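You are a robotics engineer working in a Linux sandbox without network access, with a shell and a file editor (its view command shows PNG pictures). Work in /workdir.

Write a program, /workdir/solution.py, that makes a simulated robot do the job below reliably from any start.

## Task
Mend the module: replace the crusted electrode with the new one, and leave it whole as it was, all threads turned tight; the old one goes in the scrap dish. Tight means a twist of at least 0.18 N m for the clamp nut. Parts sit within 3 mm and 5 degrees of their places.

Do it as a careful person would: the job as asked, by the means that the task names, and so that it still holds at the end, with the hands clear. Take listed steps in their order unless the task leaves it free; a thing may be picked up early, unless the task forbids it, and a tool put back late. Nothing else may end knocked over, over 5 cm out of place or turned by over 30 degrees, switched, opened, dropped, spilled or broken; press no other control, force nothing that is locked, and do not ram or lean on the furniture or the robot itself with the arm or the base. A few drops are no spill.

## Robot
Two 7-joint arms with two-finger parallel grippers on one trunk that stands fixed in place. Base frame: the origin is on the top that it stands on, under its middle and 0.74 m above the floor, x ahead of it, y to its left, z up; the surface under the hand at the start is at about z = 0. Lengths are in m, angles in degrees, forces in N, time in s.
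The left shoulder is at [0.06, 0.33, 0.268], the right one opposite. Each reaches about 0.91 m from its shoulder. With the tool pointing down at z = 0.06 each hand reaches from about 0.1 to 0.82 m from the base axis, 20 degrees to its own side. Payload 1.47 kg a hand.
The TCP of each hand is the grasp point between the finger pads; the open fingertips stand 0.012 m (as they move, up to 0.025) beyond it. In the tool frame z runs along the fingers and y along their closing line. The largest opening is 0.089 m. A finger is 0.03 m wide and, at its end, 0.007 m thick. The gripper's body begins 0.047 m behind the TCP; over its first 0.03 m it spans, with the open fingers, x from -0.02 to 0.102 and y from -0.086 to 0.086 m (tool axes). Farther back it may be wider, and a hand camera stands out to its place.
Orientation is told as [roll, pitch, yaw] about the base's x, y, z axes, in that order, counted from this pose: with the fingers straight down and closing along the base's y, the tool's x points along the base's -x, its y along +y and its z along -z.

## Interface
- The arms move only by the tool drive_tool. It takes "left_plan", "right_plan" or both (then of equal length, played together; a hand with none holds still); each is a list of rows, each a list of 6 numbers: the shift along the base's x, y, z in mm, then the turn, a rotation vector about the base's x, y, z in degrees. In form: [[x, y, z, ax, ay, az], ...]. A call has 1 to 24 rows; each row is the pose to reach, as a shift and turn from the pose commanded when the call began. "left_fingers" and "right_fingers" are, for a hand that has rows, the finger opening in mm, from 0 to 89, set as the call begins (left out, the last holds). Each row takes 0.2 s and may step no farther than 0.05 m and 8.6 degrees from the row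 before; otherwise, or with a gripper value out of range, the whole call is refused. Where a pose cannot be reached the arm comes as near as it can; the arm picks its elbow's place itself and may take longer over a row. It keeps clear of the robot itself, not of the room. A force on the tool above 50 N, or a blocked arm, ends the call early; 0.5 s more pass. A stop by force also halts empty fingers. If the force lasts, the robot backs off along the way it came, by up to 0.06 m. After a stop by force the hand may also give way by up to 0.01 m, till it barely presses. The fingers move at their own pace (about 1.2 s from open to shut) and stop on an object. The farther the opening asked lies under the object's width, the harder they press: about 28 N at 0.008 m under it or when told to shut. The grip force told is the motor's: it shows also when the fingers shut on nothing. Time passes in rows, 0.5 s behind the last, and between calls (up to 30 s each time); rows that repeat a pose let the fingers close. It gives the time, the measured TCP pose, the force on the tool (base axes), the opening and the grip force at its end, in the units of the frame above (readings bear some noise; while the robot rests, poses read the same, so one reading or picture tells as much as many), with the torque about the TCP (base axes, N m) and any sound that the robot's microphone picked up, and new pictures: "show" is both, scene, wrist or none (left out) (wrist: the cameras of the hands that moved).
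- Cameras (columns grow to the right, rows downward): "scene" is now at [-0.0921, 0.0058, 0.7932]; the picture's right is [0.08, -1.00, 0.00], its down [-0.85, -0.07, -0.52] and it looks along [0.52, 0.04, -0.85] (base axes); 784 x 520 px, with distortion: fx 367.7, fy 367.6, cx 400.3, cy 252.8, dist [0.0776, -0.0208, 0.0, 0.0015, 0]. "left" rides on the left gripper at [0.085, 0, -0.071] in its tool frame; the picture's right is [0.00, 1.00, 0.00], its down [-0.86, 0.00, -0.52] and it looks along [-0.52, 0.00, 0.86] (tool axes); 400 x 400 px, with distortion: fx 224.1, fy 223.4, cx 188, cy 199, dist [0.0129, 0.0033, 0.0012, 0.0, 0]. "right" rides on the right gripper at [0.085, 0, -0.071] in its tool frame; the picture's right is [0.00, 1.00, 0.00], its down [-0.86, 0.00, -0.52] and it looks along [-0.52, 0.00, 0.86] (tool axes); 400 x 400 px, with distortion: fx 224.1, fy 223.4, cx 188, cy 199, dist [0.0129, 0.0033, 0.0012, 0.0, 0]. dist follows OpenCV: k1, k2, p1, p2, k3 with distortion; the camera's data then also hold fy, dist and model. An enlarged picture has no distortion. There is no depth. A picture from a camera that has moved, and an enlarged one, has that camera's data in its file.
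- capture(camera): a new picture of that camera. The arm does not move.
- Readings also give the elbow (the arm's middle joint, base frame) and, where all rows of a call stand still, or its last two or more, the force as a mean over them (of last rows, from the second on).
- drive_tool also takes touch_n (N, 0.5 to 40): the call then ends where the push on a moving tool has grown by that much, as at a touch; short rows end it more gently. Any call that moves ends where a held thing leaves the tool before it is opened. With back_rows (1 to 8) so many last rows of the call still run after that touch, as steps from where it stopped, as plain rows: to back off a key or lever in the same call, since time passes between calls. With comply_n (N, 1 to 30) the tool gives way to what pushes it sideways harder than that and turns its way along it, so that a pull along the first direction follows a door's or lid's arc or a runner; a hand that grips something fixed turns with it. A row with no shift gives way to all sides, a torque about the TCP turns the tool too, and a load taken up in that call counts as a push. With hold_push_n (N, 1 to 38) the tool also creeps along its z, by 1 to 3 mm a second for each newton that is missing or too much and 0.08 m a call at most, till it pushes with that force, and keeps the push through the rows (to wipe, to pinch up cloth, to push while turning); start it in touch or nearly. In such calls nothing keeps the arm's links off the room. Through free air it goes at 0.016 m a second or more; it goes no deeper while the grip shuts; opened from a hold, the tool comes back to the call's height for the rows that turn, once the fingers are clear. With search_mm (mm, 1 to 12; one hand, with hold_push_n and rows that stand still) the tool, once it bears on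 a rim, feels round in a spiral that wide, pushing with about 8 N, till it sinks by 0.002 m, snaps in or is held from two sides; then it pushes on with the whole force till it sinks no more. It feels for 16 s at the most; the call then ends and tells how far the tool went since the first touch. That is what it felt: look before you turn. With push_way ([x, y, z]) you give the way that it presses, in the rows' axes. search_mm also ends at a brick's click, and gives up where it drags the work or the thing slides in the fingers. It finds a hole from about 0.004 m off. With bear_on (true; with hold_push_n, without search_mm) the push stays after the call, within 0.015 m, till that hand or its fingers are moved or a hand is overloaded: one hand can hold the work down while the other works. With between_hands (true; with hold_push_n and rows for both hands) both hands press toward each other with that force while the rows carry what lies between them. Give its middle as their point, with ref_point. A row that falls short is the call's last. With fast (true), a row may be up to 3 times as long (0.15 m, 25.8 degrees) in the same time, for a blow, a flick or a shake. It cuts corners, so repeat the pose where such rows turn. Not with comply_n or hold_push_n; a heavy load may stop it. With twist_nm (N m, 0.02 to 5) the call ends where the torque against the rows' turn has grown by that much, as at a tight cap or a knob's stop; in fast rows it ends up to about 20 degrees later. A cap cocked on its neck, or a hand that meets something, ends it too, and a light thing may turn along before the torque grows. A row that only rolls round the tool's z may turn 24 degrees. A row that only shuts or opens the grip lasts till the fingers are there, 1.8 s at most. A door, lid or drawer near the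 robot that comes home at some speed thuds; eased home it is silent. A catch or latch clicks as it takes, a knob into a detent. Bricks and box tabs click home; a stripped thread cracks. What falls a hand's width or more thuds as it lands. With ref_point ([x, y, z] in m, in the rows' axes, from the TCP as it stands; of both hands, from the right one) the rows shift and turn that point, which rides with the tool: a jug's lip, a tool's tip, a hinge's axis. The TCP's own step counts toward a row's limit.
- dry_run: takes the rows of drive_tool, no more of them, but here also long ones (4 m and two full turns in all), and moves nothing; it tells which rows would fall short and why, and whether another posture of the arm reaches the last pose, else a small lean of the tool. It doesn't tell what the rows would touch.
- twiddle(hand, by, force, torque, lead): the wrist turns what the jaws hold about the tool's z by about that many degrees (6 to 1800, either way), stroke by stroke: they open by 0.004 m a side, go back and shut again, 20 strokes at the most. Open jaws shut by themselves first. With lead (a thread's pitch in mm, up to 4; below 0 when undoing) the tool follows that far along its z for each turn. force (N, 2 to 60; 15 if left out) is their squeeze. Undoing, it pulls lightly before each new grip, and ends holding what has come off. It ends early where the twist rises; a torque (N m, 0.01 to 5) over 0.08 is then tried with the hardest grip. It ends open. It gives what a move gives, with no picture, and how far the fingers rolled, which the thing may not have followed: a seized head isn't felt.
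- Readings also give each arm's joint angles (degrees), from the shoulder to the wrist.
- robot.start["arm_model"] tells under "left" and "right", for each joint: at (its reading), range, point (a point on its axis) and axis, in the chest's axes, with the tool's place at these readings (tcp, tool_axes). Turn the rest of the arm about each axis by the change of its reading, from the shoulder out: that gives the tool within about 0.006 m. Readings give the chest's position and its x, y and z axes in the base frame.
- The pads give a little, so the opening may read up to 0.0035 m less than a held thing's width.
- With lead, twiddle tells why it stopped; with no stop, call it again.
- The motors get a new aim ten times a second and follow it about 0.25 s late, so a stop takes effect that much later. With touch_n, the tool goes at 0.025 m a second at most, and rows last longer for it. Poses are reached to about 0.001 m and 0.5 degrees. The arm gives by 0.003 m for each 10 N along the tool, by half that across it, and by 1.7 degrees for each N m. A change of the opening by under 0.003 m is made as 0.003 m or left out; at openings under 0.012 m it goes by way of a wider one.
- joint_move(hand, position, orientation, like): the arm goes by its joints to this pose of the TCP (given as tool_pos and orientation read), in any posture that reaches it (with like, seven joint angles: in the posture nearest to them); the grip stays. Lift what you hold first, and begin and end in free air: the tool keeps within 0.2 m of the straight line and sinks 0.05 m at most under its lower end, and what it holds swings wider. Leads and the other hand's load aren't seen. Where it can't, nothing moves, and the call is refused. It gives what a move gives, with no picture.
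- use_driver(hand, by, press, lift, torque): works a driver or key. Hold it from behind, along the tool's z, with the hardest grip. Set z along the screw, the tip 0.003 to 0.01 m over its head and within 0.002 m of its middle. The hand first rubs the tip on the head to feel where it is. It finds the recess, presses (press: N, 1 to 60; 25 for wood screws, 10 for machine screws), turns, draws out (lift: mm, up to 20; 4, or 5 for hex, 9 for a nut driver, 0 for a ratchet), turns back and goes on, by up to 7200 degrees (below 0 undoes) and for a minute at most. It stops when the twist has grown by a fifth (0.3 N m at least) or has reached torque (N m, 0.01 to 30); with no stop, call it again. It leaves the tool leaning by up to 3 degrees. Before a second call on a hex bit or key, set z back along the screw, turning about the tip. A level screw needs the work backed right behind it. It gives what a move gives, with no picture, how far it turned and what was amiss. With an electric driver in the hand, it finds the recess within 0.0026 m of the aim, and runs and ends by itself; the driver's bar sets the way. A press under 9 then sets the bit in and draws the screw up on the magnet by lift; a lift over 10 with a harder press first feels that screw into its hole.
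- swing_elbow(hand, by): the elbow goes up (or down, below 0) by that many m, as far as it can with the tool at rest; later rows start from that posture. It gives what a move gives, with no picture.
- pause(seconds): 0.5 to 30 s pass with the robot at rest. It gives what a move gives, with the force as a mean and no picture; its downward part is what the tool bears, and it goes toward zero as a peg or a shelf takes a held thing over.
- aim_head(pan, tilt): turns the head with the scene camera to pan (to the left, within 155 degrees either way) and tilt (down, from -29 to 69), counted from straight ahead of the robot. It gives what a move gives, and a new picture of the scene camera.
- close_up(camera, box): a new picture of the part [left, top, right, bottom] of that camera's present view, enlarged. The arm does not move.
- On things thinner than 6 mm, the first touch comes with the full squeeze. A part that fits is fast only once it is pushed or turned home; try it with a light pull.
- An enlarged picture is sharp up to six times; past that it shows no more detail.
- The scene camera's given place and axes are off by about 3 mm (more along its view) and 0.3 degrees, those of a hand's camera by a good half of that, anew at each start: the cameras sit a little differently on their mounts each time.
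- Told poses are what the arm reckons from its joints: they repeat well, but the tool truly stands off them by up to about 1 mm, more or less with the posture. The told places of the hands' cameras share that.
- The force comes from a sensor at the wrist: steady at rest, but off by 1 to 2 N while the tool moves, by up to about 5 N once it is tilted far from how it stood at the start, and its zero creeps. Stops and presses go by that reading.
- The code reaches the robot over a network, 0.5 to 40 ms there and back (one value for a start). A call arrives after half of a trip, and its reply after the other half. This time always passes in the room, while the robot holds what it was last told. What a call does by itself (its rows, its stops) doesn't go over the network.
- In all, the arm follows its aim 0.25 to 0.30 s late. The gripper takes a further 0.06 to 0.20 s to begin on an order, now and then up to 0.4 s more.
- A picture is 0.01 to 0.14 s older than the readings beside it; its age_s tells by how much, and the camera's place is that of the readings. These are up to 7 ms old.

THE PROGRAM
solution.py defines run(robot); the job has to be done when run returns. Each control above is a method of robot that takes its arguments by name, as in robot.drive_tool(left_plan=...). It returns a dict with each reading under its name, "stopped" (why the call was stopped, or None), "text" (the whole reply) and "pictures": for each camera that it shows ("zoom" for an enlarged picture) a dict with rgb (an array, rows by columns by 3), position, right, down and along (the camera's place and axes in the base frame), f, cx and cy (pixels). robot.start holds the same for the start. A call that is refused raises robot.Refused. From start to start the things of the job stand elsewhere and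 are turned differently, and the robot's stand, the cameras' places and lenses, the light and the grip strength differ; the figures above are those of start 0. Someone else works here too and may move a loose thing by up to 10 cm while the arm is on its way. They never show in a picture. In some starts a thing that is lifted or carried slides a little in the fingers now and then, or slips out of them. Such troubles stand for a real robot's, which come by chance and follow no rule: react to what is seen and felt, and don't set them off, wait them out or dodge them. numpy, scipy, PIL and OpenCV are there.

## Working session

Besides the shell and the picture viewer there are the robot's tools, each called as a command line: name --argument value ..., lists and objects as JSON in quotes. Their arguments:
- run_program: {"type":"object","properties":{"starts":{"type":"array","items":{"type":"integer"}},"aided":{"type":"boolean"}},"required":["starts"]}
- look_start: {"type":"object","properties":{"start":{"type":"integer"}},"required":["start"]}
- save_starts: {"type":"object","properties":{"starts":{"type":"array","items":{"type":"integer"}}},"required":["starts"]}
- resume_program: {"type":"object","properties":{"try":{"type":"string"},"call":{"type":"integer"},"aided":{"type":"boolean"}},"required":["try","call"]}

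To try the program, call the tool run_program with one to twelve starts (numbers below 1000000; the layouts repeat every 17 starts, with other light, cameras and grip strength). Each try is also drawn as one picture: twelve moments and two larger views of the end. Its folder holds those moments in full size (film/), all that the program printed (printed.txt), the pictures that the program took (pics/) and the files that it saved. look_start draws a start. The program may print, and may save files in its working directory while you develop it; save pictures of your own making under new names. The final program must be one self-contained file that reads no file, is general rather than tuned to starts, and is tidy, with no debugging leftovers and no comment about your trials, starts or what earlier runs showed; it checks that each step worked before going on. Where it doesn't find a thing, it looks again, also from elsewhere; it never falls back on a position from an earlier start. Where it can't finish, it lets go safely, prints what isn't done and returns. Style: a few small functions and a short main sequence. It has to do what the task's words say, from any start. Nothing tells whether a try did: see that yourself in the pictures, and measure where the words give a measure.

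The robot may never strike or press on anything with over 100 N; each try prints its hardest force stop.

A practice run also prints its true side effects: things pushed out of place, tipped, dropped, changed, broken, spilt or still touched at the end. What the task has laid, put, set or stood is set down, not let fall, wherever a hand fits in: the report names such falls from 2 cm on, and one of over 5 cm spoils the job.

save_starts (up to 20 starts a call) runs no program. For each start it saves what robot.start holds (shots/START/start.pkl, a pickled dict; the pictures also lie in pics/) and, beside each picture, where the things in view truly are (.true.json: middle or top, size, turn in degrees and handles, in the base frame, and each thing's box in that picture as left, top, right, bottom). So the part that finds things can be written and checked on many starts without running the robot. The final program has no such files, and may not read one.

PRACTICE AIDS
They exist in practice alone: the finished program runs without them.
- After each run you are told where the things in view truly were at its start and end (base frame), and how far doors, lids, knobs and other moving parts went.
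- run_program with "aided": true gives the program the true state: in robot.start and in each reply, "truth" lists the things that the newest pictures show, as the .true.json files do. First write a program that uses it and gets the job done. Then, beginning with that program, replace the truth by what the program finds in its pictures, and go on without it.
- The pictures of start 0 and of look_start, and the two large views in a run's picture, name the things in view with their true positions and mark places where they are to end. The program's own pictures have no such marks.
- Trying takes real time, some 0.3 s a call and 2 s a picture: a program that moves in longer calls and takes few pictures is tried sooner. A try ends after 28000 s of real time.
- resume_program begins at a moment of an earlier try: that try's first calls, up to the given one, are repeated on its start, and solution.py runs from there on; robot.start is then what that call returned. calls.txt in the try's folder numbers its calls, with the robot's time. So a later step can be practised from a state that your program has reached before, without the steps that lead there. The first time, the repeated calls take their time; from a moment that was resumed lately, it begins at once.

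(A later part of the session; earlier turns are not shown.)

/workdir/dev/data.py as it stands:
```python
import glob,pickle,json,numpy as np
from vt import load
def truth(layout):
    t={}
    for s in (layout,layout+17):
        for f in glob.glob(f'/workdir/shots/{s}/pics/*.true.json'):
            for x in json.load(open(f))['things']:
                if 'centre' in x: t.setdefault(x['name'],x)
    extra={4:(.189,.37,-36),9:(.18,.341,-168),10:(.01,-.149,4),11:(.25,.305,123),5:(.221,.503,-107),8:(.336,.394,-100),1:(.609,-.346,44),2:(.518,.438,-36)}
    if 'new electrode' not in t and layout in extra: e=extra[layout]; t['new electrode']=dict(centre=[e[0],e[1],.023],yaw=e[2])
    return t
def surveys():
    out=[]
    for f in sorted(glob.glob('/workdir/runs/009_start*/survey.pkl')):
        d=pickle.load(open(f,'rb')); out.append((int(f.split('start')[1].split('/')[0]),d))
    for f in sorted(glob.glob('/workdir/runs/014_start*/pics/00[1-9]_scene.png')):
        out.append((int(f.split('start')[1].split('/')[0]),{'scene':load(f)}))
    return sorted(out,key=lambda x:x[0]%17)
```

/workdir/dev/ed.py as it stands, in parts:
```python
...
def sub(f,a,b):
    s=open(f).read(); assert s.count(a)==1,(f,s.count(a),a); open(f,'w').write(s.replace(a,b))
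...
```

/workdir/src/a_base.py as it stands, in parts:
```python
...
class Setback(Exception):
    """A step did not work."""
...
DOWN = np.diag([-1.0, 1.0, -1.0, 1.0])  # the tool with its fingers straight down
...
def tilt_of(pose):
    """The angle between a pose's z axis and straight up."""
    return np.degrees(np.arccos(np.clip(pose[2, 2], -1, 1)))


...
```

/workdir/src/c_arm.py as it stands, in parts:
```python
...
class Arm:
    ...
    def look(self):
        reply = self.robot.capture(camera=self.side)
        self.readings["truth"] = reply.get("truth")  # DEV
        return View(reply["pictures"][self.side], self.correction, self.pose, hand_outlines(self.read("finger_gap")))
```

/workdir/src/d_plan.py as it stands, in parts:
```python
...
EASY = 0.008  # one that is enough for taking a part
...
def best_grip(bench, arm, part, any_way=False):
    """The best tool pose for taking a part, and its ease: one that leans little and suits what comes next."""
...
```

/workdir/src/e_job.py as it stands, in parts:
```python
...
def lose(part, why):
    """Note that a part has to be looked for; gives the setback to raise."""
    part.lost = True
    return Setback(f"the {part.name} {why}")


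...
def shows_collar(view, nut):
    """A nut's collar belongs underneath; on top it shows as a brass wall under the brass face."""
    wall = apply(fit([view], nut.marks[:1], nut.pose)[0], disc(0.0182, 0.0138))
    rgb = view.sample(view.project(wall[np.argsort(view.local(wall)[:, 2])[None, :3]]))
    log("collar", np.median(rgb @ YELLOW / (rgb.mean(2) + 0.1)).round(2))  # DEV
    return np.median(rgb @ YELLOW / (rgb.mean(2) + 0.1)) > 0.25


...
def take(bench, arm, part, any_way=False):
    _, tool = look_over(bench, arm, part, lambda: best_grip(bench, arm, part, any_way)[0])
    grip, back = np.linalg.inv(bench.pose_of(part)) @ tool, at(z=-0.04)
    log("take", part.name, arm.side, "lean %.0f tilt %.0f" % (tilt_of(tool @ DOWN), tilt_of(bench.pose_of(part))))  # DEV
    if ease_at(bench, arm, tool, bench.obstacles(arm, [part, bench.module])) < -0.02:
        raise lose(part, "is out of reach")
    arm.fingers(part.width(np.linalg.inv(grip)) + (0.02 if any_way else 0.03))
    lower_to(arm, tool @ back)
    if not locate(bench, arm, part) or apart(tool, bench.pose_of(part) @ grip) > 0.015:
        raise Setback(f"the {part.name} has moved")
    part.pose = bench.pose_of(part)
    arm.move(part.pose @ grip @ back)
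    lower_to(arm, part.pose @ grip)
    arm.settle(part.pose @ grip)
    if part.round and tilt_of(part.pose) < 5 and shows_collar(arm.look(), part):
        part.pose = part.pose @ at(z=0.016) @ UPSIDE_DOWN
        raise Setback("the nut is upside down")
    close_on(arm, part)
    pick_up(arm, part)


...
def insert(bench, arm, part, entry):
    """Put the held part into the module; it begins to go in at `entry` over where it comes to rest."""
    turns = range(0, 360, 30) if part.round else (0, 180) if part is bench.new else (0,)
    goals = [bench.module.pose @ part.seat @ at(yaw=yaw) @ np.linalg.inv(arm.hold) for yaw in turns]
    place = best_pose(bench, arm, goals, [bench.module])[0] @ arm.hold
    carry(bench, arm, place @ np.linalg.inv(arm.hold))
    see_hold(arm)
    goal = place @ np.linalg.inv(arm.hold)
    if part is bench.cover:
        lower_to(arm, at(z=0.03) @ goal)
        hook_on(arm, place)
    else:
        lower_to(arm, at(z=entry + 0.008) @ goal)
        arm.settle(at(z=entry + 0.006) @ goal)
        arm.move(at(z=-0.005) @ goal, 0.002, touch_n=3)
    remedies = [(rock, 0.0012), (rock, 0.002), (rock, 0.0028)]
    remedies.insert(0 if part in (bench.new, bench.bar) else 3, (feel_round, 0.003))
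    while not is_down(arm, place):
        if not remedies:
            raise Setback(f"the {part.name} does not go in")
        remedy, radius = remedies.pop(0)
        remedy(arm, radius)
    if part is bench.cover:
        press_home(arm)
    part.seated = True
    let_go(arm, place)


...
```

```bash
cd /workdir && cat src/a_base.py src/c_arm.py
```

```text
"""Mend the electrode module: open it, swap the crusted electrode for the new one, close it again.

Lengths are in metres and angles in degrees. A pose is a 4 x 4 matrix in the base frame; a part's
own frame has its origin under its middle and its x axis along its length.
"""
from contextlib import suppress
from dataclasses import dataclass
from itertools import product

import cv2
import numpy as np
from scipy import ndimage, optimize
from scipy.spatial.distance import cdist
from scipy.spatial.transform import Rotation


class Setback(Exception):
    """A step did not work."""
    cost = 1  # of the patience that there is for a step


class Blocked(Setback):
    """An arm did not get where it was sent."""


class NotFound(Setback):
    """A whole search was in vain."""
    cost = 4


# ---------------------------------------------------------------- geometry

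DOWN = np.diag([-1.0, 1.0, -1.0, 1.0])  # the tool with its fingers straight down


def frame(position, rotation):
    pose = np.eye(4)
    pose[:3, :3], pose[:3, 3] = rotation, position
    return pose


def at(x=0.0, y=0.0, z=0.0, yaw=0.0, pitch=0.0):
    return frame([x, y, z], Rotation.from_euler("ZY", [yaw, pitch], degrees=True).as_matrix())


def apply(pose, points):
    return np.asarray(points) @ pose[:3, :3].T + pose[:3, 3]


def yaw_of(pose):
    return np.degrees(np.arctan2(-pose[0, 1], pose[1, 1]))


def tilt_of(pose):
    """The angle between a pose's z axis and straight up."""
    return np.degrees(np.arccos(np.clip(pose[2, 2], -1, 1)))


def wrap(angle, period=360):
    return (angle + period / 2) % period - period / 2


def apart(one, other):
    """The level distance between two poses."""
    return np.linalg.norm(one[:2, 3] - other[:2, 3])


def difference(start, goal):
    """The shift (m) and the rotation vector (degrees) from one pose to another, in base axes."""
    turn = Rotation.from_matrix(goal[:3, :3] @ start[:3, :3].T).as_rotvec(degrees=True)
    return np.r_[goal[:3, 3] - start[:3, 3], turn]


def displaced(pose, change):
    """A pose shifted (m) and turned (a rotation vector in degrees) along the base axes."""
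    return frame(pose[:3, 3] + change[:3], Rotation.from_rotvec(change[3:], degrees=True).as_matrix() @ pose[:3, :3])


def matches(one, other, distance, angle):
    change = difference(one, other)
    return np.linalg.norm(change[:3]) < distance and np.linalg.norm(change[3:]) < angle


def box(length, width, bottom, top, x=0.0):
    return np.array([[x + a * length / 2, b * width / 2, z]
                     for a in (-1, 1) for b in (-1, 1) for z in (bottom, top)])


def disc(diameter, z, x=0.0):
    """A flat face that looks up; with its points reversed it looks down."""
    angle = np.linspace(0, 2 * np.pi, 24, endpoint=False)
    return np.c_[x + diameter / 2 * np.cos(angle), diameter / 2 * np.sin(angle), np.full(24, z)]


def balls(corners, radius=0.008):
    """Balls (rows of x, y, z, radius) that fill the box around some corners."""
    low, high = corners.min(0), corners.max(0)
    inset = np.minimum(radius * 0.7, (high - low) / 2)
    ticks = [np.linspace(a, b, int((b - a) / (2.4 * radius) + 1.9)) for a, b in zip(low + inset, high - inset)]
    points = np.stack(np.meshgrid(*ticks), -1).reshape(-1, 3)
    return np.c_[points, np.full(len(points), radius)]


def moved(pose, shape):
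    return np.c_[apply(pose, shape[:, :3]), shape[:, 3]]


def bottom_of(shape):
    return (shape[:, 2] - shape[:, 3]).min()


# ---------------------------------------------------------------- parts

# A cue weighs red, green and blue so that a part stands out from what is around it.
DARK, YELLOW, RED = (-1 / 3, -1 / 3, -1 / 3), (0.25, 0.75, -1), (1, -1.5, 0.5)
GREEN, BLUE, BROWN, ANY_EDGE = (-1, 1, 0), (-1, 0, 1), (1, 0, -1), None

STUDS = (-0.088, 0.088)  # their places along the module
PITCH = 0.001  # of the studs' thread
NUT_DOWN, NUT_FREE = 0.111, 0.117  # a nut's height on the bar, and at the start of the thread
TIGHT = 0.33  # N m, well over the 0.18 asked for

# The ways in which a part can lie, from upright to upside down.
UPRIGHT, ON_SIDE, UPSIDE_DOWN = at(), at(yaw=-90) @ at(pitch=90) @ at(yaw=90), at(pitch=180)
ON_END, ASLANT = at(pitch=90), at(yaw=-90) @ at(pitch=60) @ at(yaw=90)

# The module's base, plate, rack, outer electrodes and studs.
MODULE_SOLIDS = [box(0.24, 0.11, 0, 0.045), box(0.214, 0.05, 0.045, 0.051), box(0.148, 0.035, 0.051, 0.073),
                 *(box(0.022, 0.026, 0.053, 0.099, x) for x in (-0.056, 0.056)),
                 *(box(0.006, 0.006, 0.051, 0.121, x) for x in STUDS)]


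@dataclass(eq=False)
class Part:
    name: str
    shape: np.ndarray  # balls that fill it
    marks: list  # what a camera sees of it: (corners of a convex solid or of a face, cue)
    knob: np.ndarray = None  # corners of the box that the fingers may take
    seat: np.ndarray = None  # its place in the module's frame
    ways: tuple = (UPRIGHT,)
    seated: bool = False
    round: bool = False
    pose: np.ndarray = None  # when it is not seated
    lost: bool = False  # then the pose is where it was last known to be

    @property
    def corners(self):
        return np.concatenate([np.zeros((1, 3))] + [corners for corners, _ in self.marks])

    def resting(self, way):
        """Its pose when it lies in some way on the origin, with its first mark over that."""
        middle = apply(way, self.marks[0][0]).mean(0)
        return at(*-middle[:2], -apply(way, self.corners)[:, 2].min()) @ way

    def width(self, hold):
        """Its width between the fingers, given its pose in the tool's frame."""
        return np.ptp(self.knob, axis=0)[np.argmax(np.abs(hold[1, :3]))]


def make_module():
    solids = [box(0.24, 0.11, 0, 0.045), box(0.2, 0.04, 0.045, 0.099), *(box(0, 0, 0.1, 0.122, x) for x in STUDS)]
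    return Part("module", np.concatenate([balls(solid) for solid in solids]), [(box(0.214, 0.0498, 0.045, 0.051), DARK)])


def make_cover():
    hood, handle = box(0.22, 0.056, 0, 0.092), box(0.0475, 0.0138, 0.092, 0.11)
    return Part("cover", np.r_[balls(hood), balls(handle)], [(handle, DARK), (hood, ANY_EDGE)],
                box(0.05, 0.014, 0.094, 0.11), at(z=0.0455), (UPRIGHT, ON_SIDE), seated=True)


def make_nut(x):
    ring = np.r_[disc(0.0276, 0.004), disc(0.0276, 0.016)]
    marks = [(disc(0.0182, 0.016), YELLOW), (disc(0.0182, 0)[::-1], YELLOW), (ring, DARK)]
    return Part("nut", balls(disc(0.028, 0.008)), marks, box(0.0276, 0.0276, 0.0015, 0.016),
                at(x, z=NUT_DOWN), (UPRIGHT, ON_SIDE), seated=True, round=True)


def make_bar():
    body = box(0.2, 0.02, 0, 0.012)
    return Part("bar", balls(body), [(body, ANY_EDGE)] + [(disc(0.0072, 0.012, x), DARK) for x in STUDS],
                box(0.2, 0.02, 0.001, 0.012), at(z=0.099), (UPRIGHT, ON_SIDE), seated=True)


def make_electrode(name, x, cap, body=ANY_EDGE, seated=True):
    marks = [(box(0.0221, 0.026, 0.04, 0.046), cap), (box(0.0221, 0.026, 0, 0.046), body)]
    return Part(name, balls(marks[1][0]), marks, box(0.022, 0.026, 0.023, 0.046), at(x, z=0.053),
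                (UPRIGHT, ON_SIDE, ON_END, UPSIDE_DOWN), seated)


def make_dish():
    shape, rounded = balls(box(0.11, 0.09, 0, 0.025)), box(0.094, 0.074, 0, 0.0215)[:, None] + disc(0.016, 0)[::2]
    return Part("dish", shape[(np.abs(shape[:, :2]) > [0.045, 0.035]).any(1)], [(rounded.reshape(-1, 3), YELLOW)])


LEAFLET_FOOT = np.array([[-0.21, -0.096, 0], [0.21, -0.096, 0], [0.21, 0.096, 0], [-0.21, 0.096, 0]])
LEAFLET_SHEET = np.array([[-0.21, -0.096, 0], [0.21, -0.096, 0], [0.21, 0.05, 0.265], [-0.21, 0.05, 0.265]])


def make_leaflet():
    layers = np.linspace(LEAFLET_FOOT, LEAFLET_SHEET[[3, 2, 2, 3]], 10)
    return Part("leaflet", np.concatenate([balls(corners, 0.015) for corners in layers]), [])
# ---------------------------------------------------------------- arms

# Balls around the hand in its own frame: its body with the camera and the linkages, its fingers, the wrist.
PALM = np.array([[0, 0, -0.15, 0.053], [0, 0, -0.1, 0.053], [0.06, 0, -0.115, 0.035], [0.04, 0, -0.08, 0.034],
                 [0.078, 0.03, -0.076, 0.03], [0.078, -0.03, -0.076, 0.03],
                 [0, 0.055, -0.072, 0.032], [0, -0.055, -0.072, 0.032]])
FINGERS = np.array([[0, 0.035, -0.024, 0.024], [0, -0.035, -0.024, 0.024],
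                    [0, 0.022, 0.006, 0.018], [0, -0.022, 0.006, 0.018]])
WRIST = np.array([[0, 0, -0.2, 0.05], [0, 0, -0.25, 0.05]])
FINGERTIP = 0.025  # beyond the TCP
CLEAR_Z = 0.175  # a hand or its load is clear of all loose parts above this height


def hand_outlines(gap):
    """What the fingers and the gripper's body cover in the hand camera's picture, in the tool's frame."""
    tip, side = FINGERTIP - 0.013 * (gap / 0.089) ** 2, gap / 2 - 0.001
    finger = np.array([[-0.016, side, -0.06], [-0.016, side, tip], [0.016, side, tip], [0.016, side + 0.009, tip],
                       [0.016, side + 0.015, tip - 0.036], [0.021, side + 0.022, tip - 0.04], [0.021, 0.08, -0.06]])
    return [finger, finger * [1, -1, 1], box(0.056, 0.16, -0.048, -0.048)[[0, 2, 6, 4]]]


class Arm:
    """One arm: its readings, its kinematics and its plain moves."""

    def __init__(self, robot, side, readings):
        self.robot, self.side, self.readings = robot, side, readings
        model = readings["arm_model"][side]
        chest = frame(readings["chest position"], np.array(readings["chest axes"]).T)
        self.zero, self.limits = np.array(model["at"]), np.array(model["range"])
        self.points, self.axes = apply(chest, model["point"]), np.array(model["axis"]) @ chest[:3, :3].T
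        self.tool = chest @ frame(model["tcp"], Rotation.from_matrix(np.array(model["tool_axes"]).T).as_matrix())
        self.shoulder = at(*self.linkage(np.zeros(7))[0][1])
        outward = np.sign(self.shoulder[1, 3])
        self.home = at(0.36, 0.3 * outward, 0.45, -90 * outward) @ DOWN
        self.correction, self.mount = np.eye(4), MOUNT  # of the hand camera's told place, and the doubt left in that
        self.load, self.hold = None, None  # the part in the fingers, and its pose in the tool's frame
        self.heard = ""  # the last sound that its moves made
        self.mishaps = []  # tool poses that it failed to reach
        self.rest = self.solve(self.home)
        self.at_home = np.r_[self.body(self.rest), [[*self.shoulder[:2, 3], z, 0.08] for z in (0.2, 0.27)]]

    def read(self, name):
        return np.array(self.readings[f"{self.side}_{name}"])

    @property
    def pose(self):
        turn = Rotation.from_euler("xyz", self.read("orientation"), degrees=True).as_matrix()
        return frame(self.read("tool_pos"), turn) @ DOWN

    @property
    def joints(self):
        return self.read("joint angles")

    @property
    def is_low(self):
        return bottom_of(self.hand(self.pose)) < CLEAR_Z - 0.005

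    def linkage(self, joints):
        """The joints' places and axes and the tool's pose at some joint angles."""
        turns = Rotation.from_rotvec(self.axes * np.radians(joints - self.zero)[:, None]).as_matrix()
        link, points, axes = np.eye(4), [], []
        for point, axis, turn in zip(self.points, self.axes, turns):
            points.append(apply(link, point))
            axes.append(link[:3, :3] @ axis)
            link = link @ frame(point - turn @ point, turn)
        return np.array(points), np.array(axes), link @ self.tool

    def solve(self, goal, start=None):
        """Joint angles for a tool pose, or None: with the elbow up, or as rows lead there from a posture."""
        bearing, sense = self.easy_yaw(goal) - 180, np.sign(self.axes[0, 2])
        bend, roll = np.clip(215 - 220 * apart(goal, self.shoulder), 50, 165), wrap(yaw_of(goal) - bearing - 180)
        joints = np.array([sense * bearing, 115 - bend, 0, bend, 0, 65, -sense * roll]) if start is None else start
        for _ in range(25):
            points, axes, tool = self.linkage(joints)
            error = difference(tool, goal) * np.repeat([1, np.radians(0.3)], 3)
            if np.linalg.norm(error) < 1e-4:
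                return joints if self.slack(joints) > 2 else None
            jacobian = np.r_[np.cross(axes, tool[:3, 3] - points).T, 0.3 * axes.T]
            jacobian[:, 2] *= start is not None
            step = np.degrees(jacobian.T @ np.linalg.solve(jacobian @ jacobian.T + 1e-5 * np.eye(6), error))
            joints = joints + step / max(1, np.abs(step).max() / 20)
        return None

    def easy_yaw(self, place):
        """The tool's yaw at a place with the wrist in the middle of its range."""
        x, y = (place - self.shoulder)[:2, 3]
        return np.degrees(np.arctan2(y, x)) + 180

    def slack(self, joints):
        """Degrees left to the nearest joint stop or to the outstretched elbow."""
        return min((joints - self.limits[:, 0]).min(), (self.limits[:, 1] - joints).min(), joints[3] - 32)

    def within_reach(self, goal):
        """The goal, drawn toward the middle of the arm's reach as far as is needed."""
        distance = apart(goal, self.shoulder)
        way = (goal - self.shoulder)[:2, 3] / distance * np.sign(0.42 - distance)
        for shift in np.arange(0, 0.3, 0.015):
            for yaw in (0, 12, -12):
                pose = at(*way * shift) @ goal @ at(yaw=yaw)
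                if self.solve(pose) is not None:
                    return pose
        raise Setback(f"the {self.side} arm cannot get there")

    def hand(self, tool):
        """Balls around the hand and what it holds, at a tool pose."""
        load = moved(self.hold, self.load.shape) if self.load else np.zeros((0, 4))
        return moved(tool, np.r_[PALM, FINGERS, load])

    def body(self, joints):
        """Ten balls around the arm from the upper arm on, followed by those around the hand."""
        points, axes, tool = self.linkage(joints)
        forearm = axes[4] * ((points[3] - points[5]) @ axes[4])
        links = [[*(points[1] + points[2]) / 2, 0.062], [*points[2], 0.065], [*points[3], 0.075]]
        links += [[*points[5] + share * forearm, 0.055] for share in (0.8, 0.6, 0.4, 0.2, 0)]
        return np.r_[links, moved(tool, WRIST), self.hand(tool)]

    def call(self, control, **arguments):
        """Use a control; gives why it stopped early, if it did."""
        try:
            reply = getattr(self.robot, control)(**arguments)
        except self.robot.Refused as refusal:
            raise Blocked(f"{control} was refused: {refusal}") from None
        self.readings.update(reply)
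        self.heard = reply.get("heard") or self.heard
        reply.get("heard") and log("  sound", self.heard)  # DEV
        "limit" in str(reply["stopped"]) and log("SETBACK (force stop)", control, str(arguments)[:200], self.pose[:3, 3], reply["stopped"], self.read("contact_force"))  # DEV
        if self.load and self.read("finger_gap") < self.load.width(self.hold) - 0.006:
            part, self.load = self.load, None
            part.pose, part.lost = self.pose @ self.hold, True
            after_slip(self, part, reply)  # DEV
            raise Setback(f"the {part.name} slipped out of the fingers")
        return reply["stopped"]

    def drive(self, rows, **options):
        """Rows of shifts (m) and rotation vectors (degrees) from the pose last commanded."""
        plan = (np.reshape(rows, (-1, 6)) * np.repeat([1000, 1], 3)).tolist()
        return self.call("drive_tool", **{f"{self.side}_plan": plan}, **options)

    def shift(self, change, step=0.02, turn=8, **options):
        count = int(min(24, max(np.linalg.norm(change[:3]) / step, np.linalg.norm(change[3:]) / turn) + 1))
        return self.drive(np.outer(np.arange(1, count + 1) / count, change), **options)

    def move(self, goal, step=0.02, **options):
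        return self.shift(difference(self.pose, goal), step, **options)

    def lift(self, height, step=0.02, **options):
        return self.shift([0, 0, height, 0, 0, 0], step, **options)

    def spin(self, angle, rise=0.0, **options):
        return self.shift([0, 0, rise, 0, 0, angle], turn=23, **options)

    def follow(self, poses):
        """Go smoothly and gently through some poses."""
        path = []
        for start, end in zip([self.pose] + poses, poses):
            leg = difference(start, end)
            count = int(max(np.linalg.norm(leg[:3]) / 0.012, np.linalg.norm(leg[3:]) / 6)) + 1
            path += [displaced(start, leg * (step + 1) / count) for step in range(count)]
        for stretch in np.array_split(path, len(path) // 24 + 1):
            if self.drive([difference(self.pose, pose) for pose in stretch]) or not matches(self.pose, stretch[-1], 0.005, 3):
                raise Blocked(f"the {self.side} arm fell short")

    def settle(self, goal):
        """Trim the last fraction of a millimetre, in free air."""
        for _ in range(3):
            error = difference(self.pose, goal)
            log("   settle", change(goal, self.pose))  # DEV
            if np.linalg.norm(error[:2]) < 0.0004 and abs(error[2]) < 0.0008 and np.linalg.norm(error[3:]) < 0.4:
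                break
            self.shift(0.6 * error)

    def fingers(self, opening):
        self.drive(np.zeros(6), **{f"{self.side}_fingers": 1000 * opening})

    def swing(self, joints):
        """Go to a posture by the joints; with a load in short, gentle stages."""
        path = [self.linkage(between)[2][:3, 3] for between in np.linspace(self.joints, joints, 6)]
        stages = int(np.linalg.norm(np.diff(path, axis=0), axis=1).sum() / (0.12 if self.load else 0.45)) + 1
        for stage in np.linspace(self.joints, joints, stages + 1)[1:]:
            goal = self.linkage(stage)[2]
            angles = Rotation.from_matrix((goal @ DOWN)[:3, :3]).as_euler("xyz", degrees=True)
            stopped = self.call("joint_move", hand=self.side, position=goal[:3, 3].tolist(),
                                orientation=angles.tolist(), like=stage.tolist())
            if stopped or np.linalg.norm(difference(self.pose, goal)[:3]) > 0.01:
                raise Blocked(f"the {self.side} arm fell short: {stopped}")

    def look(self):
        reply = self.robot.capture(camera=self.side)
        self.readings["truth"] = reply.get("truth")  # DEV
        return View(reply["pictures"][self.side], self.correction, self.pose, hand_outlines(self.read("finger_gap")))
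```

```bash
cd /workdir && cat src/b_vision.py; cat dev/ed.py; cat dev/build.py
```

```text
# ---------------------------------------------------------------- vision

# How far a fit may shift (m) and turn (radians) a thing along the base axes, or a camera on its mount.
ON_BENCH = np.array([0.01, 0.01, 0, 0, 0, 0.2])
TUMBLED = np.array([0.01, 0.01, 0.005, 0.1, 0.1, 0.2])
SLIDING = np.array([0.0003, 0.0003, 0.01, 0, 0, 0.005])
MOUNT = np.array([0.002, 0.002, 0.002, 0.004, 0.004, 0.004])
WIDE = (8, 6, 5, 4, 3, 2, 1, 0.6, 0.6)


class View:
    """A picture, with its colours relative to the bench, and the camera that took it."""

    def __init__(self, picture, correction=np.eye(4), tool=None, hidden=()):
        """tool: the pose of the hand that the camera rides on; hidden: outlines of what that covers."""
        axes = np.array([picture["right"], picture["down"], picture["along"]]).T
        self.camera = frame(picture["position"], Rotation.from_matrix(axes).as_matrix()) @ correction
        self.focal = np.array([picture["f"], picture.get("fy", picture["f"])])
        self.centre = np.array([picture["cx"], picture["cy"]])
        self.distortion = picture.get("dist", np.zeros(5))
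        rgb = picture["rgb"].astype(np.float32)
        grey = rgb.mean(2)
        low, high = np.percentile(grey, [45, 90])
        self.rgb, self.tool = rgb / np.median(rgb[(grey >= low) & (grey <= high)], axis=0), tool
        for polygon in hidden:
            cv2.fillPoly(self.rgb, [self.project(apply(tool, polygon)).round().astype(np.int32)], (np.nan,) * 3)

    def local(self, points):
        return (points - self.camera[:3, 3]) @ self.camera[:3, :3]

    def pixels(self, local):
        k1, k2, p1, p2, k3 = self.distortion
        ray, skew = local[..., :2] / np.maximum(local[..., 2:], 1e-3), np.array([p2, p1])
        r2 = np.minimum((ray * ray).sum(-1, keepdims=True), 2.5)
        ray = ray * (1 + r2 * (k1 + r2 * (k2 + r2 * k3)) + 2 * (ray @ skew)[..., None]) + r2 * skew
        return ray * self.focal + self.centre

    def project(self, points):
        return self.pixels(self.local(points))

    def sample(self, pixels, image=None):
        """The picture's (or a like image's) values at some pixels; NaN where nothing is seen."""
        pixels = pixels.astype(np.float32)
        return cv2.remap(self.rgb if image is None else image, pixels[..., 0], pixels[..., 1],
                         cv2.INTER_LINEAR, borderValue=(np.nan,) * 3)


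def faces_away(view, corners):
    local = view.local(corners)
    normal = np.cross(local[1] - local[0], local[2] - local[1])
    return np.ptp(local @ normal) < 1e-12 and local[0] @ normal > 0


def outline(view, corners, count=48):
    """Points along a convex solid's silhouette, and the outward normals at their pixels."""
    order = cv2.convexHull(view.project(corners).astype(np.float32), returnPoints=False)[:, 0]
    starts, sides = corners[order], corners[np.roll(order, -1)] - corners[order]
    lengths = np.linalg.norm(sides, axis=1) + 1e-9
    run = (np.arange(count) + 0.5) / count * lengths.sum()
    side = np.searchsorted(np.cumsum(lengths), run)
    along = (sides / lengths[:, None])[side]
    points = starts[side] + along * (run - (np.cumsum(lengths) - lengths)[side])[:, None]
    tangent = view.project(points + 1e-3 * along) - view.project(points)
    return points, tangent[:, ::-1] * [1, -1] / (np.linalg.norm(tangent, axis=1)[:, None] + 1e-9)


def edges(view, pixels, normals, span, cue):
    """How far along each normal the cue's edge lies (pixels), how clear it is (0 to 1), and if it is in view."""
    ticks = np.linspace(-1, 1, 33)
    offsets, half = ticks * span[:, None], np.maximum(span[:, None] / 6, 0.7)
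    inner, outer = (view.sample(pixels[:, None] + (offsets + side)[..., None] * normals[:, None])
                    for side in (-half, half))
    step = np.abs(inner - outer).mean(-1) if cue is None else (inner - outer) @ cue
    in_view, step = np.isfinite(step[:, 16]), np.nan_to_num(step)
    best = np.argmax(step * (1 - 0.3 * ticks ** 2), axis=1)[:, None]
    peak = np.take_along_axis(step, best, 1)
    weight = np.maximum(step - 0.6 * peak, 0) * (np.abs(np.arange(33) - best) <= 8)
    clear = np.clip(peak[:, 0] / 0.06 - 0.3, 0, 1) * in_view
    return (weight * offsets).sum(1) / (weight.sum(1) + 1e-9), clear, in_view


def fit(views, marks, guess, freedom=ON_BENCH, mount=np.zeros(6), spans=WIDE[2:]):
    """Pull the marks' silhouettes onto the edges in the views, searching within narrowing spans (mm).

    Gives the pose, the share of the outlines that each view shows there, and the camera's correction.
    """
    stiffness, shift = np.maximum(np.r_[freedom, mount], 1e-7) ** -2, np.zeros(12)
    units = np.repeat([1, np.degrees(1)], 3)
    for span in spans:
        pose, tilt = displaced(guess, shift[:6] * units), np.linalg.inv(displaced(at(), shift[6:] * units))
        normal, rhs, found, sought = np.diag(stiffness), -stiffness * shift, *np.zeros((2, len(views)))
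        for (index, view), (corners, cue) in product(enumerate(views), marks):
            if faces_away(view, apply(pose, corners)):
                continue
            points, normals = outline(view, apply(pose, corners))
            local = apply(tilt, view.local(points))
            pixels, per_mm = view.pixels(local), view.focal[0] * 1e-3 / np.maximum(local[:, 2], 0.02)
            reach = np.maximum(span * per_mm, 1.5)
            error, clear, in_view = edges(view, pixels, normals, reach, cue)
            pull = 1e5 * ((view.pixels(local + 1e-5 * np.eye(3)[:, None]) - pixels) * normals).sum(2).T
            level = pull @ view.camera[:3, :3].T
            slope = np.c_[level, np.cross(points - pose[:3, 3], level), -pull, np.cross(pull, local)]
            weight = clear / (1 + (error / reach * (1.5 if span > 2 else 3)) ** 2)
            normal, rhs = normal + slope.T @ (slope * weight[:, None]), rhs + slope.T @ (weight * error)
            found[index] += (clear * (np.abs(error) < np.maximum(0.7, 0.5 * per_mm))).sum()
            sought[index] += (0.3 + 0.7 * in_view).sum()
        shift = shift + np.linalg.solve(normal, rhs)
    return displaced(guess, shift[:6] * units), found / np.maximum(sought, 1), displaced(at(), shift[6:] * units)


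def level_grid(centre, radius, cell, z=0.0):
    ticks = np.arange(-radius, radius, cell)
    return np.stack(np.meshgrid(centre[0] + ticks, centre[1] + ticks, [z], indexing="ij"), -1)[:, :, 0]


def features(image, cue, cell):
    """Layers for matching a mark in a top view: the cue's local contrast, or the directions of the edges."""
    if cue is not None:
        return [np.nan_to_num(image) - cv2.GaussianBlur(np.nan_to_num(image), (0, 0), 0.006 / cell, borderType=0)]
    dx, dy = np.nan_to_num(np.gradient(cv2.GaussianBlur(image, (5, 5), 1)))
    return [layer / (dx ** 2 + dy ** 2 + 0.012 ** 2) for layer in (dx ** 2 - dy ** 2, 2 * dx * dy)]


def guesses(view, marks, centre, radius, count=5):
    """The level poses near a point, at its height, at which the marks match best as seen from above."""
    marks = [(corners, cue) for corners, cue in marks if np.ptp(corners[:, :2], axis=0).min() > 0.003
             and (np.ptp(corners[:, 2]) > 0.003 or cv2.contourArea(np.float32(corners[:, :2]), True) > 0)]
    size = max(np.linalg.norm(corners[:, :2], axis=1).max() for corners, _ in marks)
    cell = max(0.002, (radius + size) / 180)
    half, grid = int(size / cell) + 4, level_grid(centre, radius + size, cell, centre[2])
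    layers = []
    for corners, cue in marks:
        rgb = view.sample(view.project(grid + [0, 0, corners[:, 2].mean() if cue else corners[:, 2].max()]))
        image = (rgb.mean(-1) if cue is None else np.minimum(rgb, 1) @ cue + 1 if cue == DARK else
                 np.clip(rgb @ cue / (rgb.mean(-1) + 0.15), 0, 1))
        layers.append(features(np.float32(image), cue, cell))
    best, best_yaw = np.zeros(grid.shape[:2]), np.zeros(grid.shape[:2])
    for yaw in np.arange(0, 360, np.degrees(2 * cell / size)):
        score = 0
        for (corners, cue), seen in zip(marks, layers):
            stencil = np.zeros((2 * half + 1,) * 2, np.float32)
            polygon = np.round((apply(at(yaw=yaw), corners)[:, 1::-1] / cell + half) * 16).astype(np.int32)
            ideal = features(cv2.fillConvexPoly(stencil, cv2.convexHull(polygon), 1, shift=4), cue, cell)
            kernels = [stencil] if cue else ideal
            match = sum(cv2.filter2D(layer, -1, kernel) for layer, kernel in zip(seen, kernels))
            score = score + np.sqrt(np.maximum(match / np.vdot(ideal, kernels), 0))
        best, best_yaw = np.maximum(best, score), np.where(score > best, yaw, best_yaw)
    best[np.linalg.norm(grid - centre, axis=-1) > radius] = 0
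    peaks = np.argwhere((best == ndimage.maximum_filter(best, int(0.03 / cell))) & (best > 0.2 * len(marks)))
    peaks = sorted(map(tuple, peaks), key=lambda peak: -best[peak])[:count]
    return [at(*grid[peak], best_yaw[peak]) for peak in peaks]


def find(view, marks, rest, centre, radius):
    """Where a part that rests in a given way may be near a point: (share of its outlines found, pose)."""
    spots = guesses(view, [(apply(rest, corners), cue) for corners, cue in marks], centre, radius)
    fits = [fit([view], marks, spot @ at(yaw=yaw) @ rest, spans=WIDE) for spot in spots for yaw in (0, 90, 180, 270)]
    return [(shares[0], pose) for pose, shares, _ in fits]


def find_leaflet(view, near):
    """The pose at which the leaflet's stand covers the beige area near a point best; None if none does."""
    rgb = cv2.blur(view.rgb, (3, 3))
    tint = (rgb @ YELLOW / (rgb.mean(2) + 0.1)).astype(np.float32)
    tint -= np.nanpercentile(view.sample(view.project(level_grid(near, 0.3, 0.01)), tint), 35)
    beige = np.clip((tint - 0.032) / 0.02, -1, 1)[::2, ::2]

    def misfit(x):
        pose, area = at(x[0], x[1], yaw=x[2]), np.zeros(beige.shape, np.uint8)
        for face in (LEAFLET_FOOT, LEAFLET_SHEET):
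            cv2.fillConvexPoly(area, np.round(view.project(apply(pose, face)) * 8).astype(np.int32), 1, shift=4)
        return -beige[area > 0].sum() if np.linalg.norm(x[:2] - near[:2]) < 0.55 else 0

    starts = sorted((np.array([*point[:2], yaw]) for point in level_grid(near, 0.48, 0.06).reshape(-1, 3)
                     for yaw in range(0, 360, 20)), key=misfit)
    fits = [optimize.minimize(misfit, x, method="Nelder-Mead",
                              options={"initial_simplex": x + np.eye(4, 3) * [0.04, 0.04, 12]})
            for x in starts[:20]]
    best = min(fits, key=lambda result: result.fun)
    return at(best.x[0], best.x[1], yaw=best.x[2]) if best.fun < -500 else None


class BenchMap:
    """From the scene picture: how much bare bench there is around a point, what is foreign to it, and its walls."""

    CELL, RADIUS, CENTRE = 0.005, 0.9, np.array([0.35, 0.0])

    def __init__(self, view, known, on_bench):
        """known: balls around the robot and the things; on_bench: places that are surely on the bench."""
        grid = level_grid(self.CENTRE, self.RADIUS, self.CELL)
        pixels, shadow = view.project(grid), np.zeros(view.rgb.shape[:2], np.float32)
        for centre, radius, depth in zip(view.project(known[:, :3]), known[:, 3], view.local(known[:, :3])[:, 2]):
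            if depth > 0.15:
                cv2.circle(shadow, centre.astype(int), int(1.3 * radius * view.focal[0] / depth) + 2, 1, -1)
        seen = view.sample(pixels, shadow) == 0
        rgb = np.nan_to_num(view.sample(pixels, cv2.GaussianBlur(view.rgb, (0, 0), 1.2)))
        grey = rgb.mean(2) + 0.05
        plain = seen & (ndimage.morphological_gradient(np.log(grey), 3) < 0.09) & (np.ptp(rgb, axis=2) < 0.12 * grey)
        close = np.any([np.linalg.norm(grid - pose[:3, 3], axis=2) < 0.18 for pose in on_bench], axis=0)
        level = np.median(grey[close & plain])
        regions, count = ndimage.label(ndimage.binary_opening(plain, iterations=6))
        light = np.r_[False, ndimage.median(grey, regions, np.arange(count) + 1) > 0.72 * level][regions]
        across_seams, _ = ndimage.label(ndimage.distance_transform_edt(~light) < 3.7)
        bench = light & np.isin(across_seams, across_seams[close & light])
        self.bench, self.rgb, self.seen = bench, rgb, seen  # DEV
        self.bare = ndimage.distance_transform_edt(bench) * self.CELL
        top = np.r_[grid[bench], known[known[:, 2] < 0.05, :3]][:, :2].astype(np.float32)
        corners = cv2.approxPolyDP(cv2.convexHull(top), 0.012, True)[:, 0]
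        outline = cv2.fillConvexPoly(np.zeros(bench.shape, np.uint8), np.transpose(self.cells(corners)[::-1]), 1)
        self.inland = ndimage.distance_transform_edt(outline) * self.CELL
        self.foreign = ndimage.binary_dilation(seen & (np.ptp(rgb, axis=2) > 0.4 * grey), iterations=3) | (outline == 0)
        self.walls = [[-1, 0, 0.26]]  # outward normal and distance; what lies behind the robot is not seen
        for start, end in zip(corners, np.roll(corners, -1, 0)):
            length = np.linalg.norm(end - start)
            outward = (end - start)[::-1] * [1, -1] / length
            beyond = self.cells(np.linspace(start, end, 40)[:, None] + np.linspace(0.04, 0.2, 8)[:, None] * outward)
            shades = rgb[beyond][seen[beyond]].max(1)
            if (length > 0.3 and len(shades) > 60 and np.percentile(shades, 35) > 0.72 * level
                    and ((known[:, :2] - start) @ outward + known[:, 3]).max() < 0.03):
                self.walls.append([*outward, outward @ start + 0.02])

    def to_wall(self, points):
        walls = np.array(self.walls)
        return (walls[:, 2] - points[:, :2] @ walls[:, :2].T).min(1)

    def rule_out(self, place):
        self.bare = np.minimum(self.bare, self.distance_to(place[None, :3, 3]) - 0.03)

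    def cells(self, points):
        cells = ((points[..., :2] - self.CENTRE + self.RADIUS) / self.CELL + 0.5).astype(int)
        return tuple(np.moveaxis(np.clip(cells, 0, len(self.bare) - 1), -1, 0))

    def read(self, layer, points):
        return layer[self.cells(points)]

    def distance_to(self, shapes):
        """A layer with the level distance to some small balls."""
        empty = np.ones(self.bare.shape, bool)
        empty[self.cells(shapes)] = False
        return ndimage.distance_transform_edt(empty) * self.CELL - 0.008


A,B,C,D,J=(f'/workdir/src/{n}.py' for n in ('a_base','b_vision','c_arm','d_plan','e_job'))
def sub(f,a,b):
    s=open(f).read(); assert s.count(a)==1,(f,s.count(a),a); open(f,'w').write(s.replace(a,b))
def between(f,a,b,new):
    s=open(f).read(); i=s.index(a); j=s.index(b,i+1) if b else len(s); open(f,'w').write(s[:i]+new+s[j:])
import sys,re
src='\n\n'.join(open(f'/workdir/src/{n}.py').read().strip('\n')+'\n' for n in ('a_base','b_vision','c_arm','d_plan','e_job'))
if 'final' in sys.argv: src=''.join(l for l in src.splitlines(True) if not l.rstrip().endswith('# DEV'))
else: src+='\n'+open('/workdir/dev/devlog.py').read()
if 'stage' in sys.argv: src+=f"\nSEED={sys.argv[2]}; AUDIT={'audit' in sys.argv}\n"+open('/workdir/dev/stage.py').read()
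open('/workdir/solution.py','w').write(src); compile(src,'s','exec'); print(len(src.splitlines()),'lines')
```

```bash
cd /workdir && cp -r src /tmp/src_before42 && python3 - <<'E'
import sys; sys.path.insert(0,'dev')
from ed import *
sub(J,"""    if part.round and tilt_of(part.pose) < 5 and shows_collar(arm.look(), part):""",
"""    if part.round and max(tilt_of(part.pose), tilt_of(tool @ DOWN)) < 5 and shows_collar(arm.look(), part):""")
sub(J,"""        raise lose(part, "is out of reach")
""","""        raise lose(part, "is out of reach")
    if not (any_way or part.seated) and best_grip(bench, arm, part)[1] < EASY / 4:
        raise Setback(f"the {part.name} no longer stands handy")
""")
sub(J,"""    remedies = [(rock, 0.0012), (rock, 0.002), (rock, 0.0028)]
    remedies.insert(0 if part in (bench.new, bench.bar) else 3, (feel_round, 0.003))
""","""    remedies = [(rock, 0.0012), (rock, 0.002), (rock, 0.0028), (feel_round, 0.003)]
    if part in (bench.new, bench.bar):
        remedies.insert(0, remedies[-1])
""")
E
cat dev/stage.py; cat dev/devlog.py
```

```text
# ---- practice only: staged drops soon after a lift begins, and a staged upside-down nut
_S=dict(rng=None,due=None,left=4,cool=0,flipped=False)
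_pick,_drive,_take_off=pick_up,Arm.drive,take_off
def pick_up(arm,part):
    if _S['rng'] is None: _S['rng']=np.random.default_rng(int(abs(arm.robot.start['pictures']['scene']['position'][0])*1e7)+SEED)
    r=_S['rng']; p={'nut':.5 if part.seated else .15,'cover':.25,'bar':.25}.get(part.name,.55)
    _S['due']=r.uniform(.012,.04) if _S['left'] and r.random()<p and not _S['cool'] else None
    if SEED>=100:
        lo,hi,p={'nut':(.008,.04,.5),'bar':(.03,.075,.45),'cover':(.01,.06,.2)}.get(part.name,(.024,.042,1))
        _S['due']=r.uniform(lo,hi) if part.seated and _S['left'] and r.random()<p and not (_S['cool'] and r.random()<.5) else None
    _S['cool']=max(0,_S['cool']-1); _pick(arm,part)
def drive(self,rows,**o):
    rows=np.reshape(rows,(-1,6))
    if self.load and _S['due'] is not None and not o:
        run=np.cumsum(np.linalg.norm(np.diff(rows[:,:3],axis=0,prepend=0),axis=1))
        if run[-1]<_S['due']: _S['due']-=run[-1]
        else:
            k=int(np.argmax(run>=_S['due']))+1; _S['due']=None; _S['left']-=1; _S['cool']=1
            _drive(self,rows[:k]); g=self.read('finger_gap'); part,self.load=self.load,None; part.pose,part.lost=self.pose@self.hold,True
            _drive(self,rows[k:k+2]-rows[k-1] if k<len(rows) else np.zeros(6),**{self.side+'_fingers':1000*g+6})
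            log('slip',part.name,'at',part.pose[:3,3].round(3),'staged'); raise Setback(f'staged drop of the {part.name}')
    return _drive(self,rows,**o)
Arm.drive=drive
def take_off(bench,part):
    _take_off(bench,part)
    if AUDIT and part.round and not _S['flipped'] and _S['rng'].random()<.2 and tilt_of(part.pose)<5:
        _S['flipped']=True; log('SETBACK','staged flip'); part.pose=part.pose@at(z=.016)@UPSIDE_DOWN
_B=[]
def watch(b):
    _B.append(b); np.set_printoptions(suppress=True,linewidth=200); 
    try: np.set_printoptions(legacy='1.25')
    except Exception: pass
def log(*a):
    t=_B[0].readings.get('time',0) if _B else 0
    with open('log.txt','a') as f: print('%6.1f'%t,*a,file=f)
    if a[0] in ('SETBACK',): print('%6.1f'%t,*a)
def change(a,b):
    d=difference(a,b); return '(%.1f %.1f %.1f | %.1f %.1f %.1f)'%tuple(d*np.repeat([1000,1],3))
def held(arm):
    return 'knob %s'%np.round(1000*apply(arm.hold,arm.load.knob.mean(0)),1)
_N={'module':'electrode module','cover':'electrode cover','nut':'clamp nut','bar':'clamp bar','dish':'scrap dish'}
def _truths(part):
    T=_B[0].readings.get('truth') or []
    return [t for t in (T['things'] if isinstance(T,dict) else T) if t['name']==_N.get(part.name,part.name) and 'centre' in t]
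def against_truth(part,pose):
    T=_truths(part)
    if not T: return ''
    k=apply(pose,part.corners); c=(k.min(0)+k.max(0))/2
    t=min(T,key=lambda t:np.linalg.norm(np.array(t['centre'][:2])-c[:2]))
    return 'truth err %.1f %.1f yaw %.1f z %.3f/%.3f tilt %s/%.0f'%(*(1000*(c[:2]-t['centre'][:2])),wrap(yaw_of(pose)-t['yaw'],180),t['centre'][2],c[2],t['tilt'],tilt_of(pose))
def after_slip(arm,part,reply):
    log('slip',part.name,'at',part.pose[:3,3].round(3),reply['stopped'])
def show_verdicts(part,verdicts,views):
    log('inspect',part.name,[{k:t[k] for k in ('centre','yaw','tilt')} for t in _truths(part)])
    for s,p in sorted(verdicts,key=lambda v:-v[0])[:5]: log('    %.2f'%s,p[:3,3].round(3),'tilt %.0f'%tilt_of(p),against_truth(part,p))
```

```bash
cd /workdir && cat dev/off.py; cat dev/s2.py | head -40; ls dev; ls shots | head -30; python3 -m pyflakes --version
```

```text
import sys,time,pickle,glob; sys.path.insert(0,'/workdir/dev')
from data import *
def log(*a): pass
exec(''.join(open(f'/workdir/src/{n}.py').read() for n in ('a_base','b_vision','c_arm','d_plan','e_job')))
np.set_printoptions(suppress=True,precision=3,linewidth=200)
DISH={9:(.226,-.174,-119),11:(.203,-.178,-71)}
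class Fake: start=pickle.load(open('/workdir/shots/0/start.pkl','rb'))
def setq(a,q):
    T=a.linkage(q)[2]; a.readings.update({a.side+'_joint angles':q,a.side+'_tool_pos':T[:3,3],a.side+'_orientation':Rotation.from_matrix((T@DOWN)[:3,:3]).as_euler('xyz',degrees=True)})
def tr(s):
    t=truth(s%17)
    if s%17 in DISH: e=DISH[s%17]; t['scrap dish']=dict(centre=e[:2],yaw=e[2])
    return t
def setup(s,d):
    t=tr(s); b=Bench(Fake); P=lambda n: at(*t[n]['centre'][:2],yaw=t[n]['yaw'])
    b.module.pose,b.new.pose,b.dish.pose,b.leaflet.pose=P('electrode module'),P('new electrode'),P('scrap dish'),P('module leaflet')
    for a in b.arms: setq(a,a.solve(a.home))
    known=np.concatenate([b.things(),b.stands[b.stands[:,2]<.3],*[a.at_home for a in b.arms]])
    b.map=BenchMap(View(d['scene']),known,[b.module.pose,b.dish.pose,at(.13,.13),at(.13,-.13)]); return b
def run_surveys(run):
    out=[]
    for d in sorted(glob.glob(f'/workdir/runs/{run}_start*')):
        f=sorted(glob.glob(d+'/pics/*.png')); i=[k for k,x in enumerate(f) if x.endswith('scene.png') and '/000_' not in x][0]
        out.append((int(d.split('start')[1]),{x.split('_')[-1][:-4]:load(x) for x in f[i:i+3]}))
    return out
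"""offline: whole sequence on all layouts"""
from off import *
S={s%17:(s,d) for r in ('020','022','021','027') for s,d in run_surveys(r)}
Arm.swing=setq
def trav(b,a,T):
    o=b.other(a); setq(o,o.rest); r,route=plan_route(b,a,T); setq(a,route[-1]); return f'<{r:.1f}/{len(route)}>' if r>.3 else ''
def grab(b,a,p,any_way=False):
    T,e=best_grip(b,a,p,any_way); R=trav(b,a,hover(a,T)); setq(a,a.solve(T)); p.pose=b.pose_of(p); a.load,a.hold=p,hold_of(p,p.pose,T); p.seated=False
    return f' {R}{p.name[:3]}'+(f'({e:.3f})' if e<.015 else '')+(f'[{a.side[0]} lean {tilt_of(T@DOWN):.0f}]' if any_way else '')
def go(b,a,place):
    goal=place@np.linalg.inv(a.hold); w=low_way(b,a,goal); top=w and max((x@a.hold)[2,3] for x in w)
    R=''
    if not w: setq(a,a.solve(hover(a,a.pose))); R=trav(b,a,hover(a,goal))
    q=a.solve(goal); setq(a,q); p=a.load; p.pose=place; a.load=None; setq(a,a.solve(hover(a,goal)))
    return f':{len(w)}/{top*1000:.0f}' if w else ':HIGH'+R
def parkit(b,a,t): return go(b,a,free_place(b,a,t,a.load,a.hold)[0])
def handy(b,a,p):
    s=''
    for _ in range(4):
        if a is b.worker if p.seated else best_grip(b,a,p)[1]>.008: return s
        h=b.worker if p.seated else max(b.arms,key=lambda e:best_grip(b,e,p,True)[1]+.003*(e is a)); s+=grab(b,h,p,not p.seated)+parkit(b,h,a)
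    return s+' UNHANDY'
for L in map(int,sys.argv[1:]) if sys.argv[1:] else range(17):
    t0=time.time(); b=setup(*S[L]); me=[merit(b,a) for a in b.arms]; w=b.worker=b.arms[np.argmax(me)]
    line=f'{L:2d} {w.side:5s} {me[0]:.3f} {me[1]:.3f}'
    try:
        for p in (b.cover,*b.nuts,b.bar): line+=grab(b,w,p)+parkit(b,w,w)
        a=max(b.arms,key=lambda e:ease_in_dish(b,e)+.025*(e is w)); line+=handy(b,a,b.old)+grab(b,a,b.old)
        T,e=best_pose(b,a,[b.dish.pose@at(x,0,.004,y)@np.linalg.inv(a.hold) for x in (0,.012,-.012) for y in range(0,360,45)],[b.dish]); line+=go(b,a,T@a.hold)+(f'(dish {e:.3f})' if e<.015 else '')+' |'
        for n in b.nuts: n.seat[2,3]=NUT_FREE
        for p in (b.new,b.bar,*b.nuts,b.cover):
            line+=handy(b,w,p)+grab(b,w,p)
            T,e=best_pose(b,w,[b.module.pose@p.seat@at(yaw=y)@np.linalg.inv(w.hold) for y in (range(0,360,30) if p.round else (0,180) if p is b.new else (0,))],[b.module])
            line+=go(b,w,T@w.hold)+(f'(seat {e:.3f})' if e<.015 else ''); p.seated=True
    except Setback as x: line+=' !! '+str(x)
    print(line,'%.0fs'%(time.time()-t0),flush=True)
build.py
cs.py
data.py
devlog.py
drops.py
e1.py
e2.py
e3.py
e4.py
e5.py
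e6.py
e7.py
e8.py
e9.py
ed.py
f1.py
f2.py
g1.py
h1.py
i1.py
i2.py
i3.py
i4.py
kin.py
lg.sh
lib.py
lib2.py
lr.py
mont.py
n1.py
off.py
pv.py
s1.py
s2.py
stage.py
t1.py
t2.py
t3.py
t4.py
t5.py
t6.py
t7.py
t8.py
t9.py
v1.py
vt.py
w1.py
x1.py
x2.py
0
1
10
1000
1001
11
12
13
14
15
16
17
18
2
26
3
31
4
43
5
6
60
7
8
9
python3.13: No module named pyflakes
```

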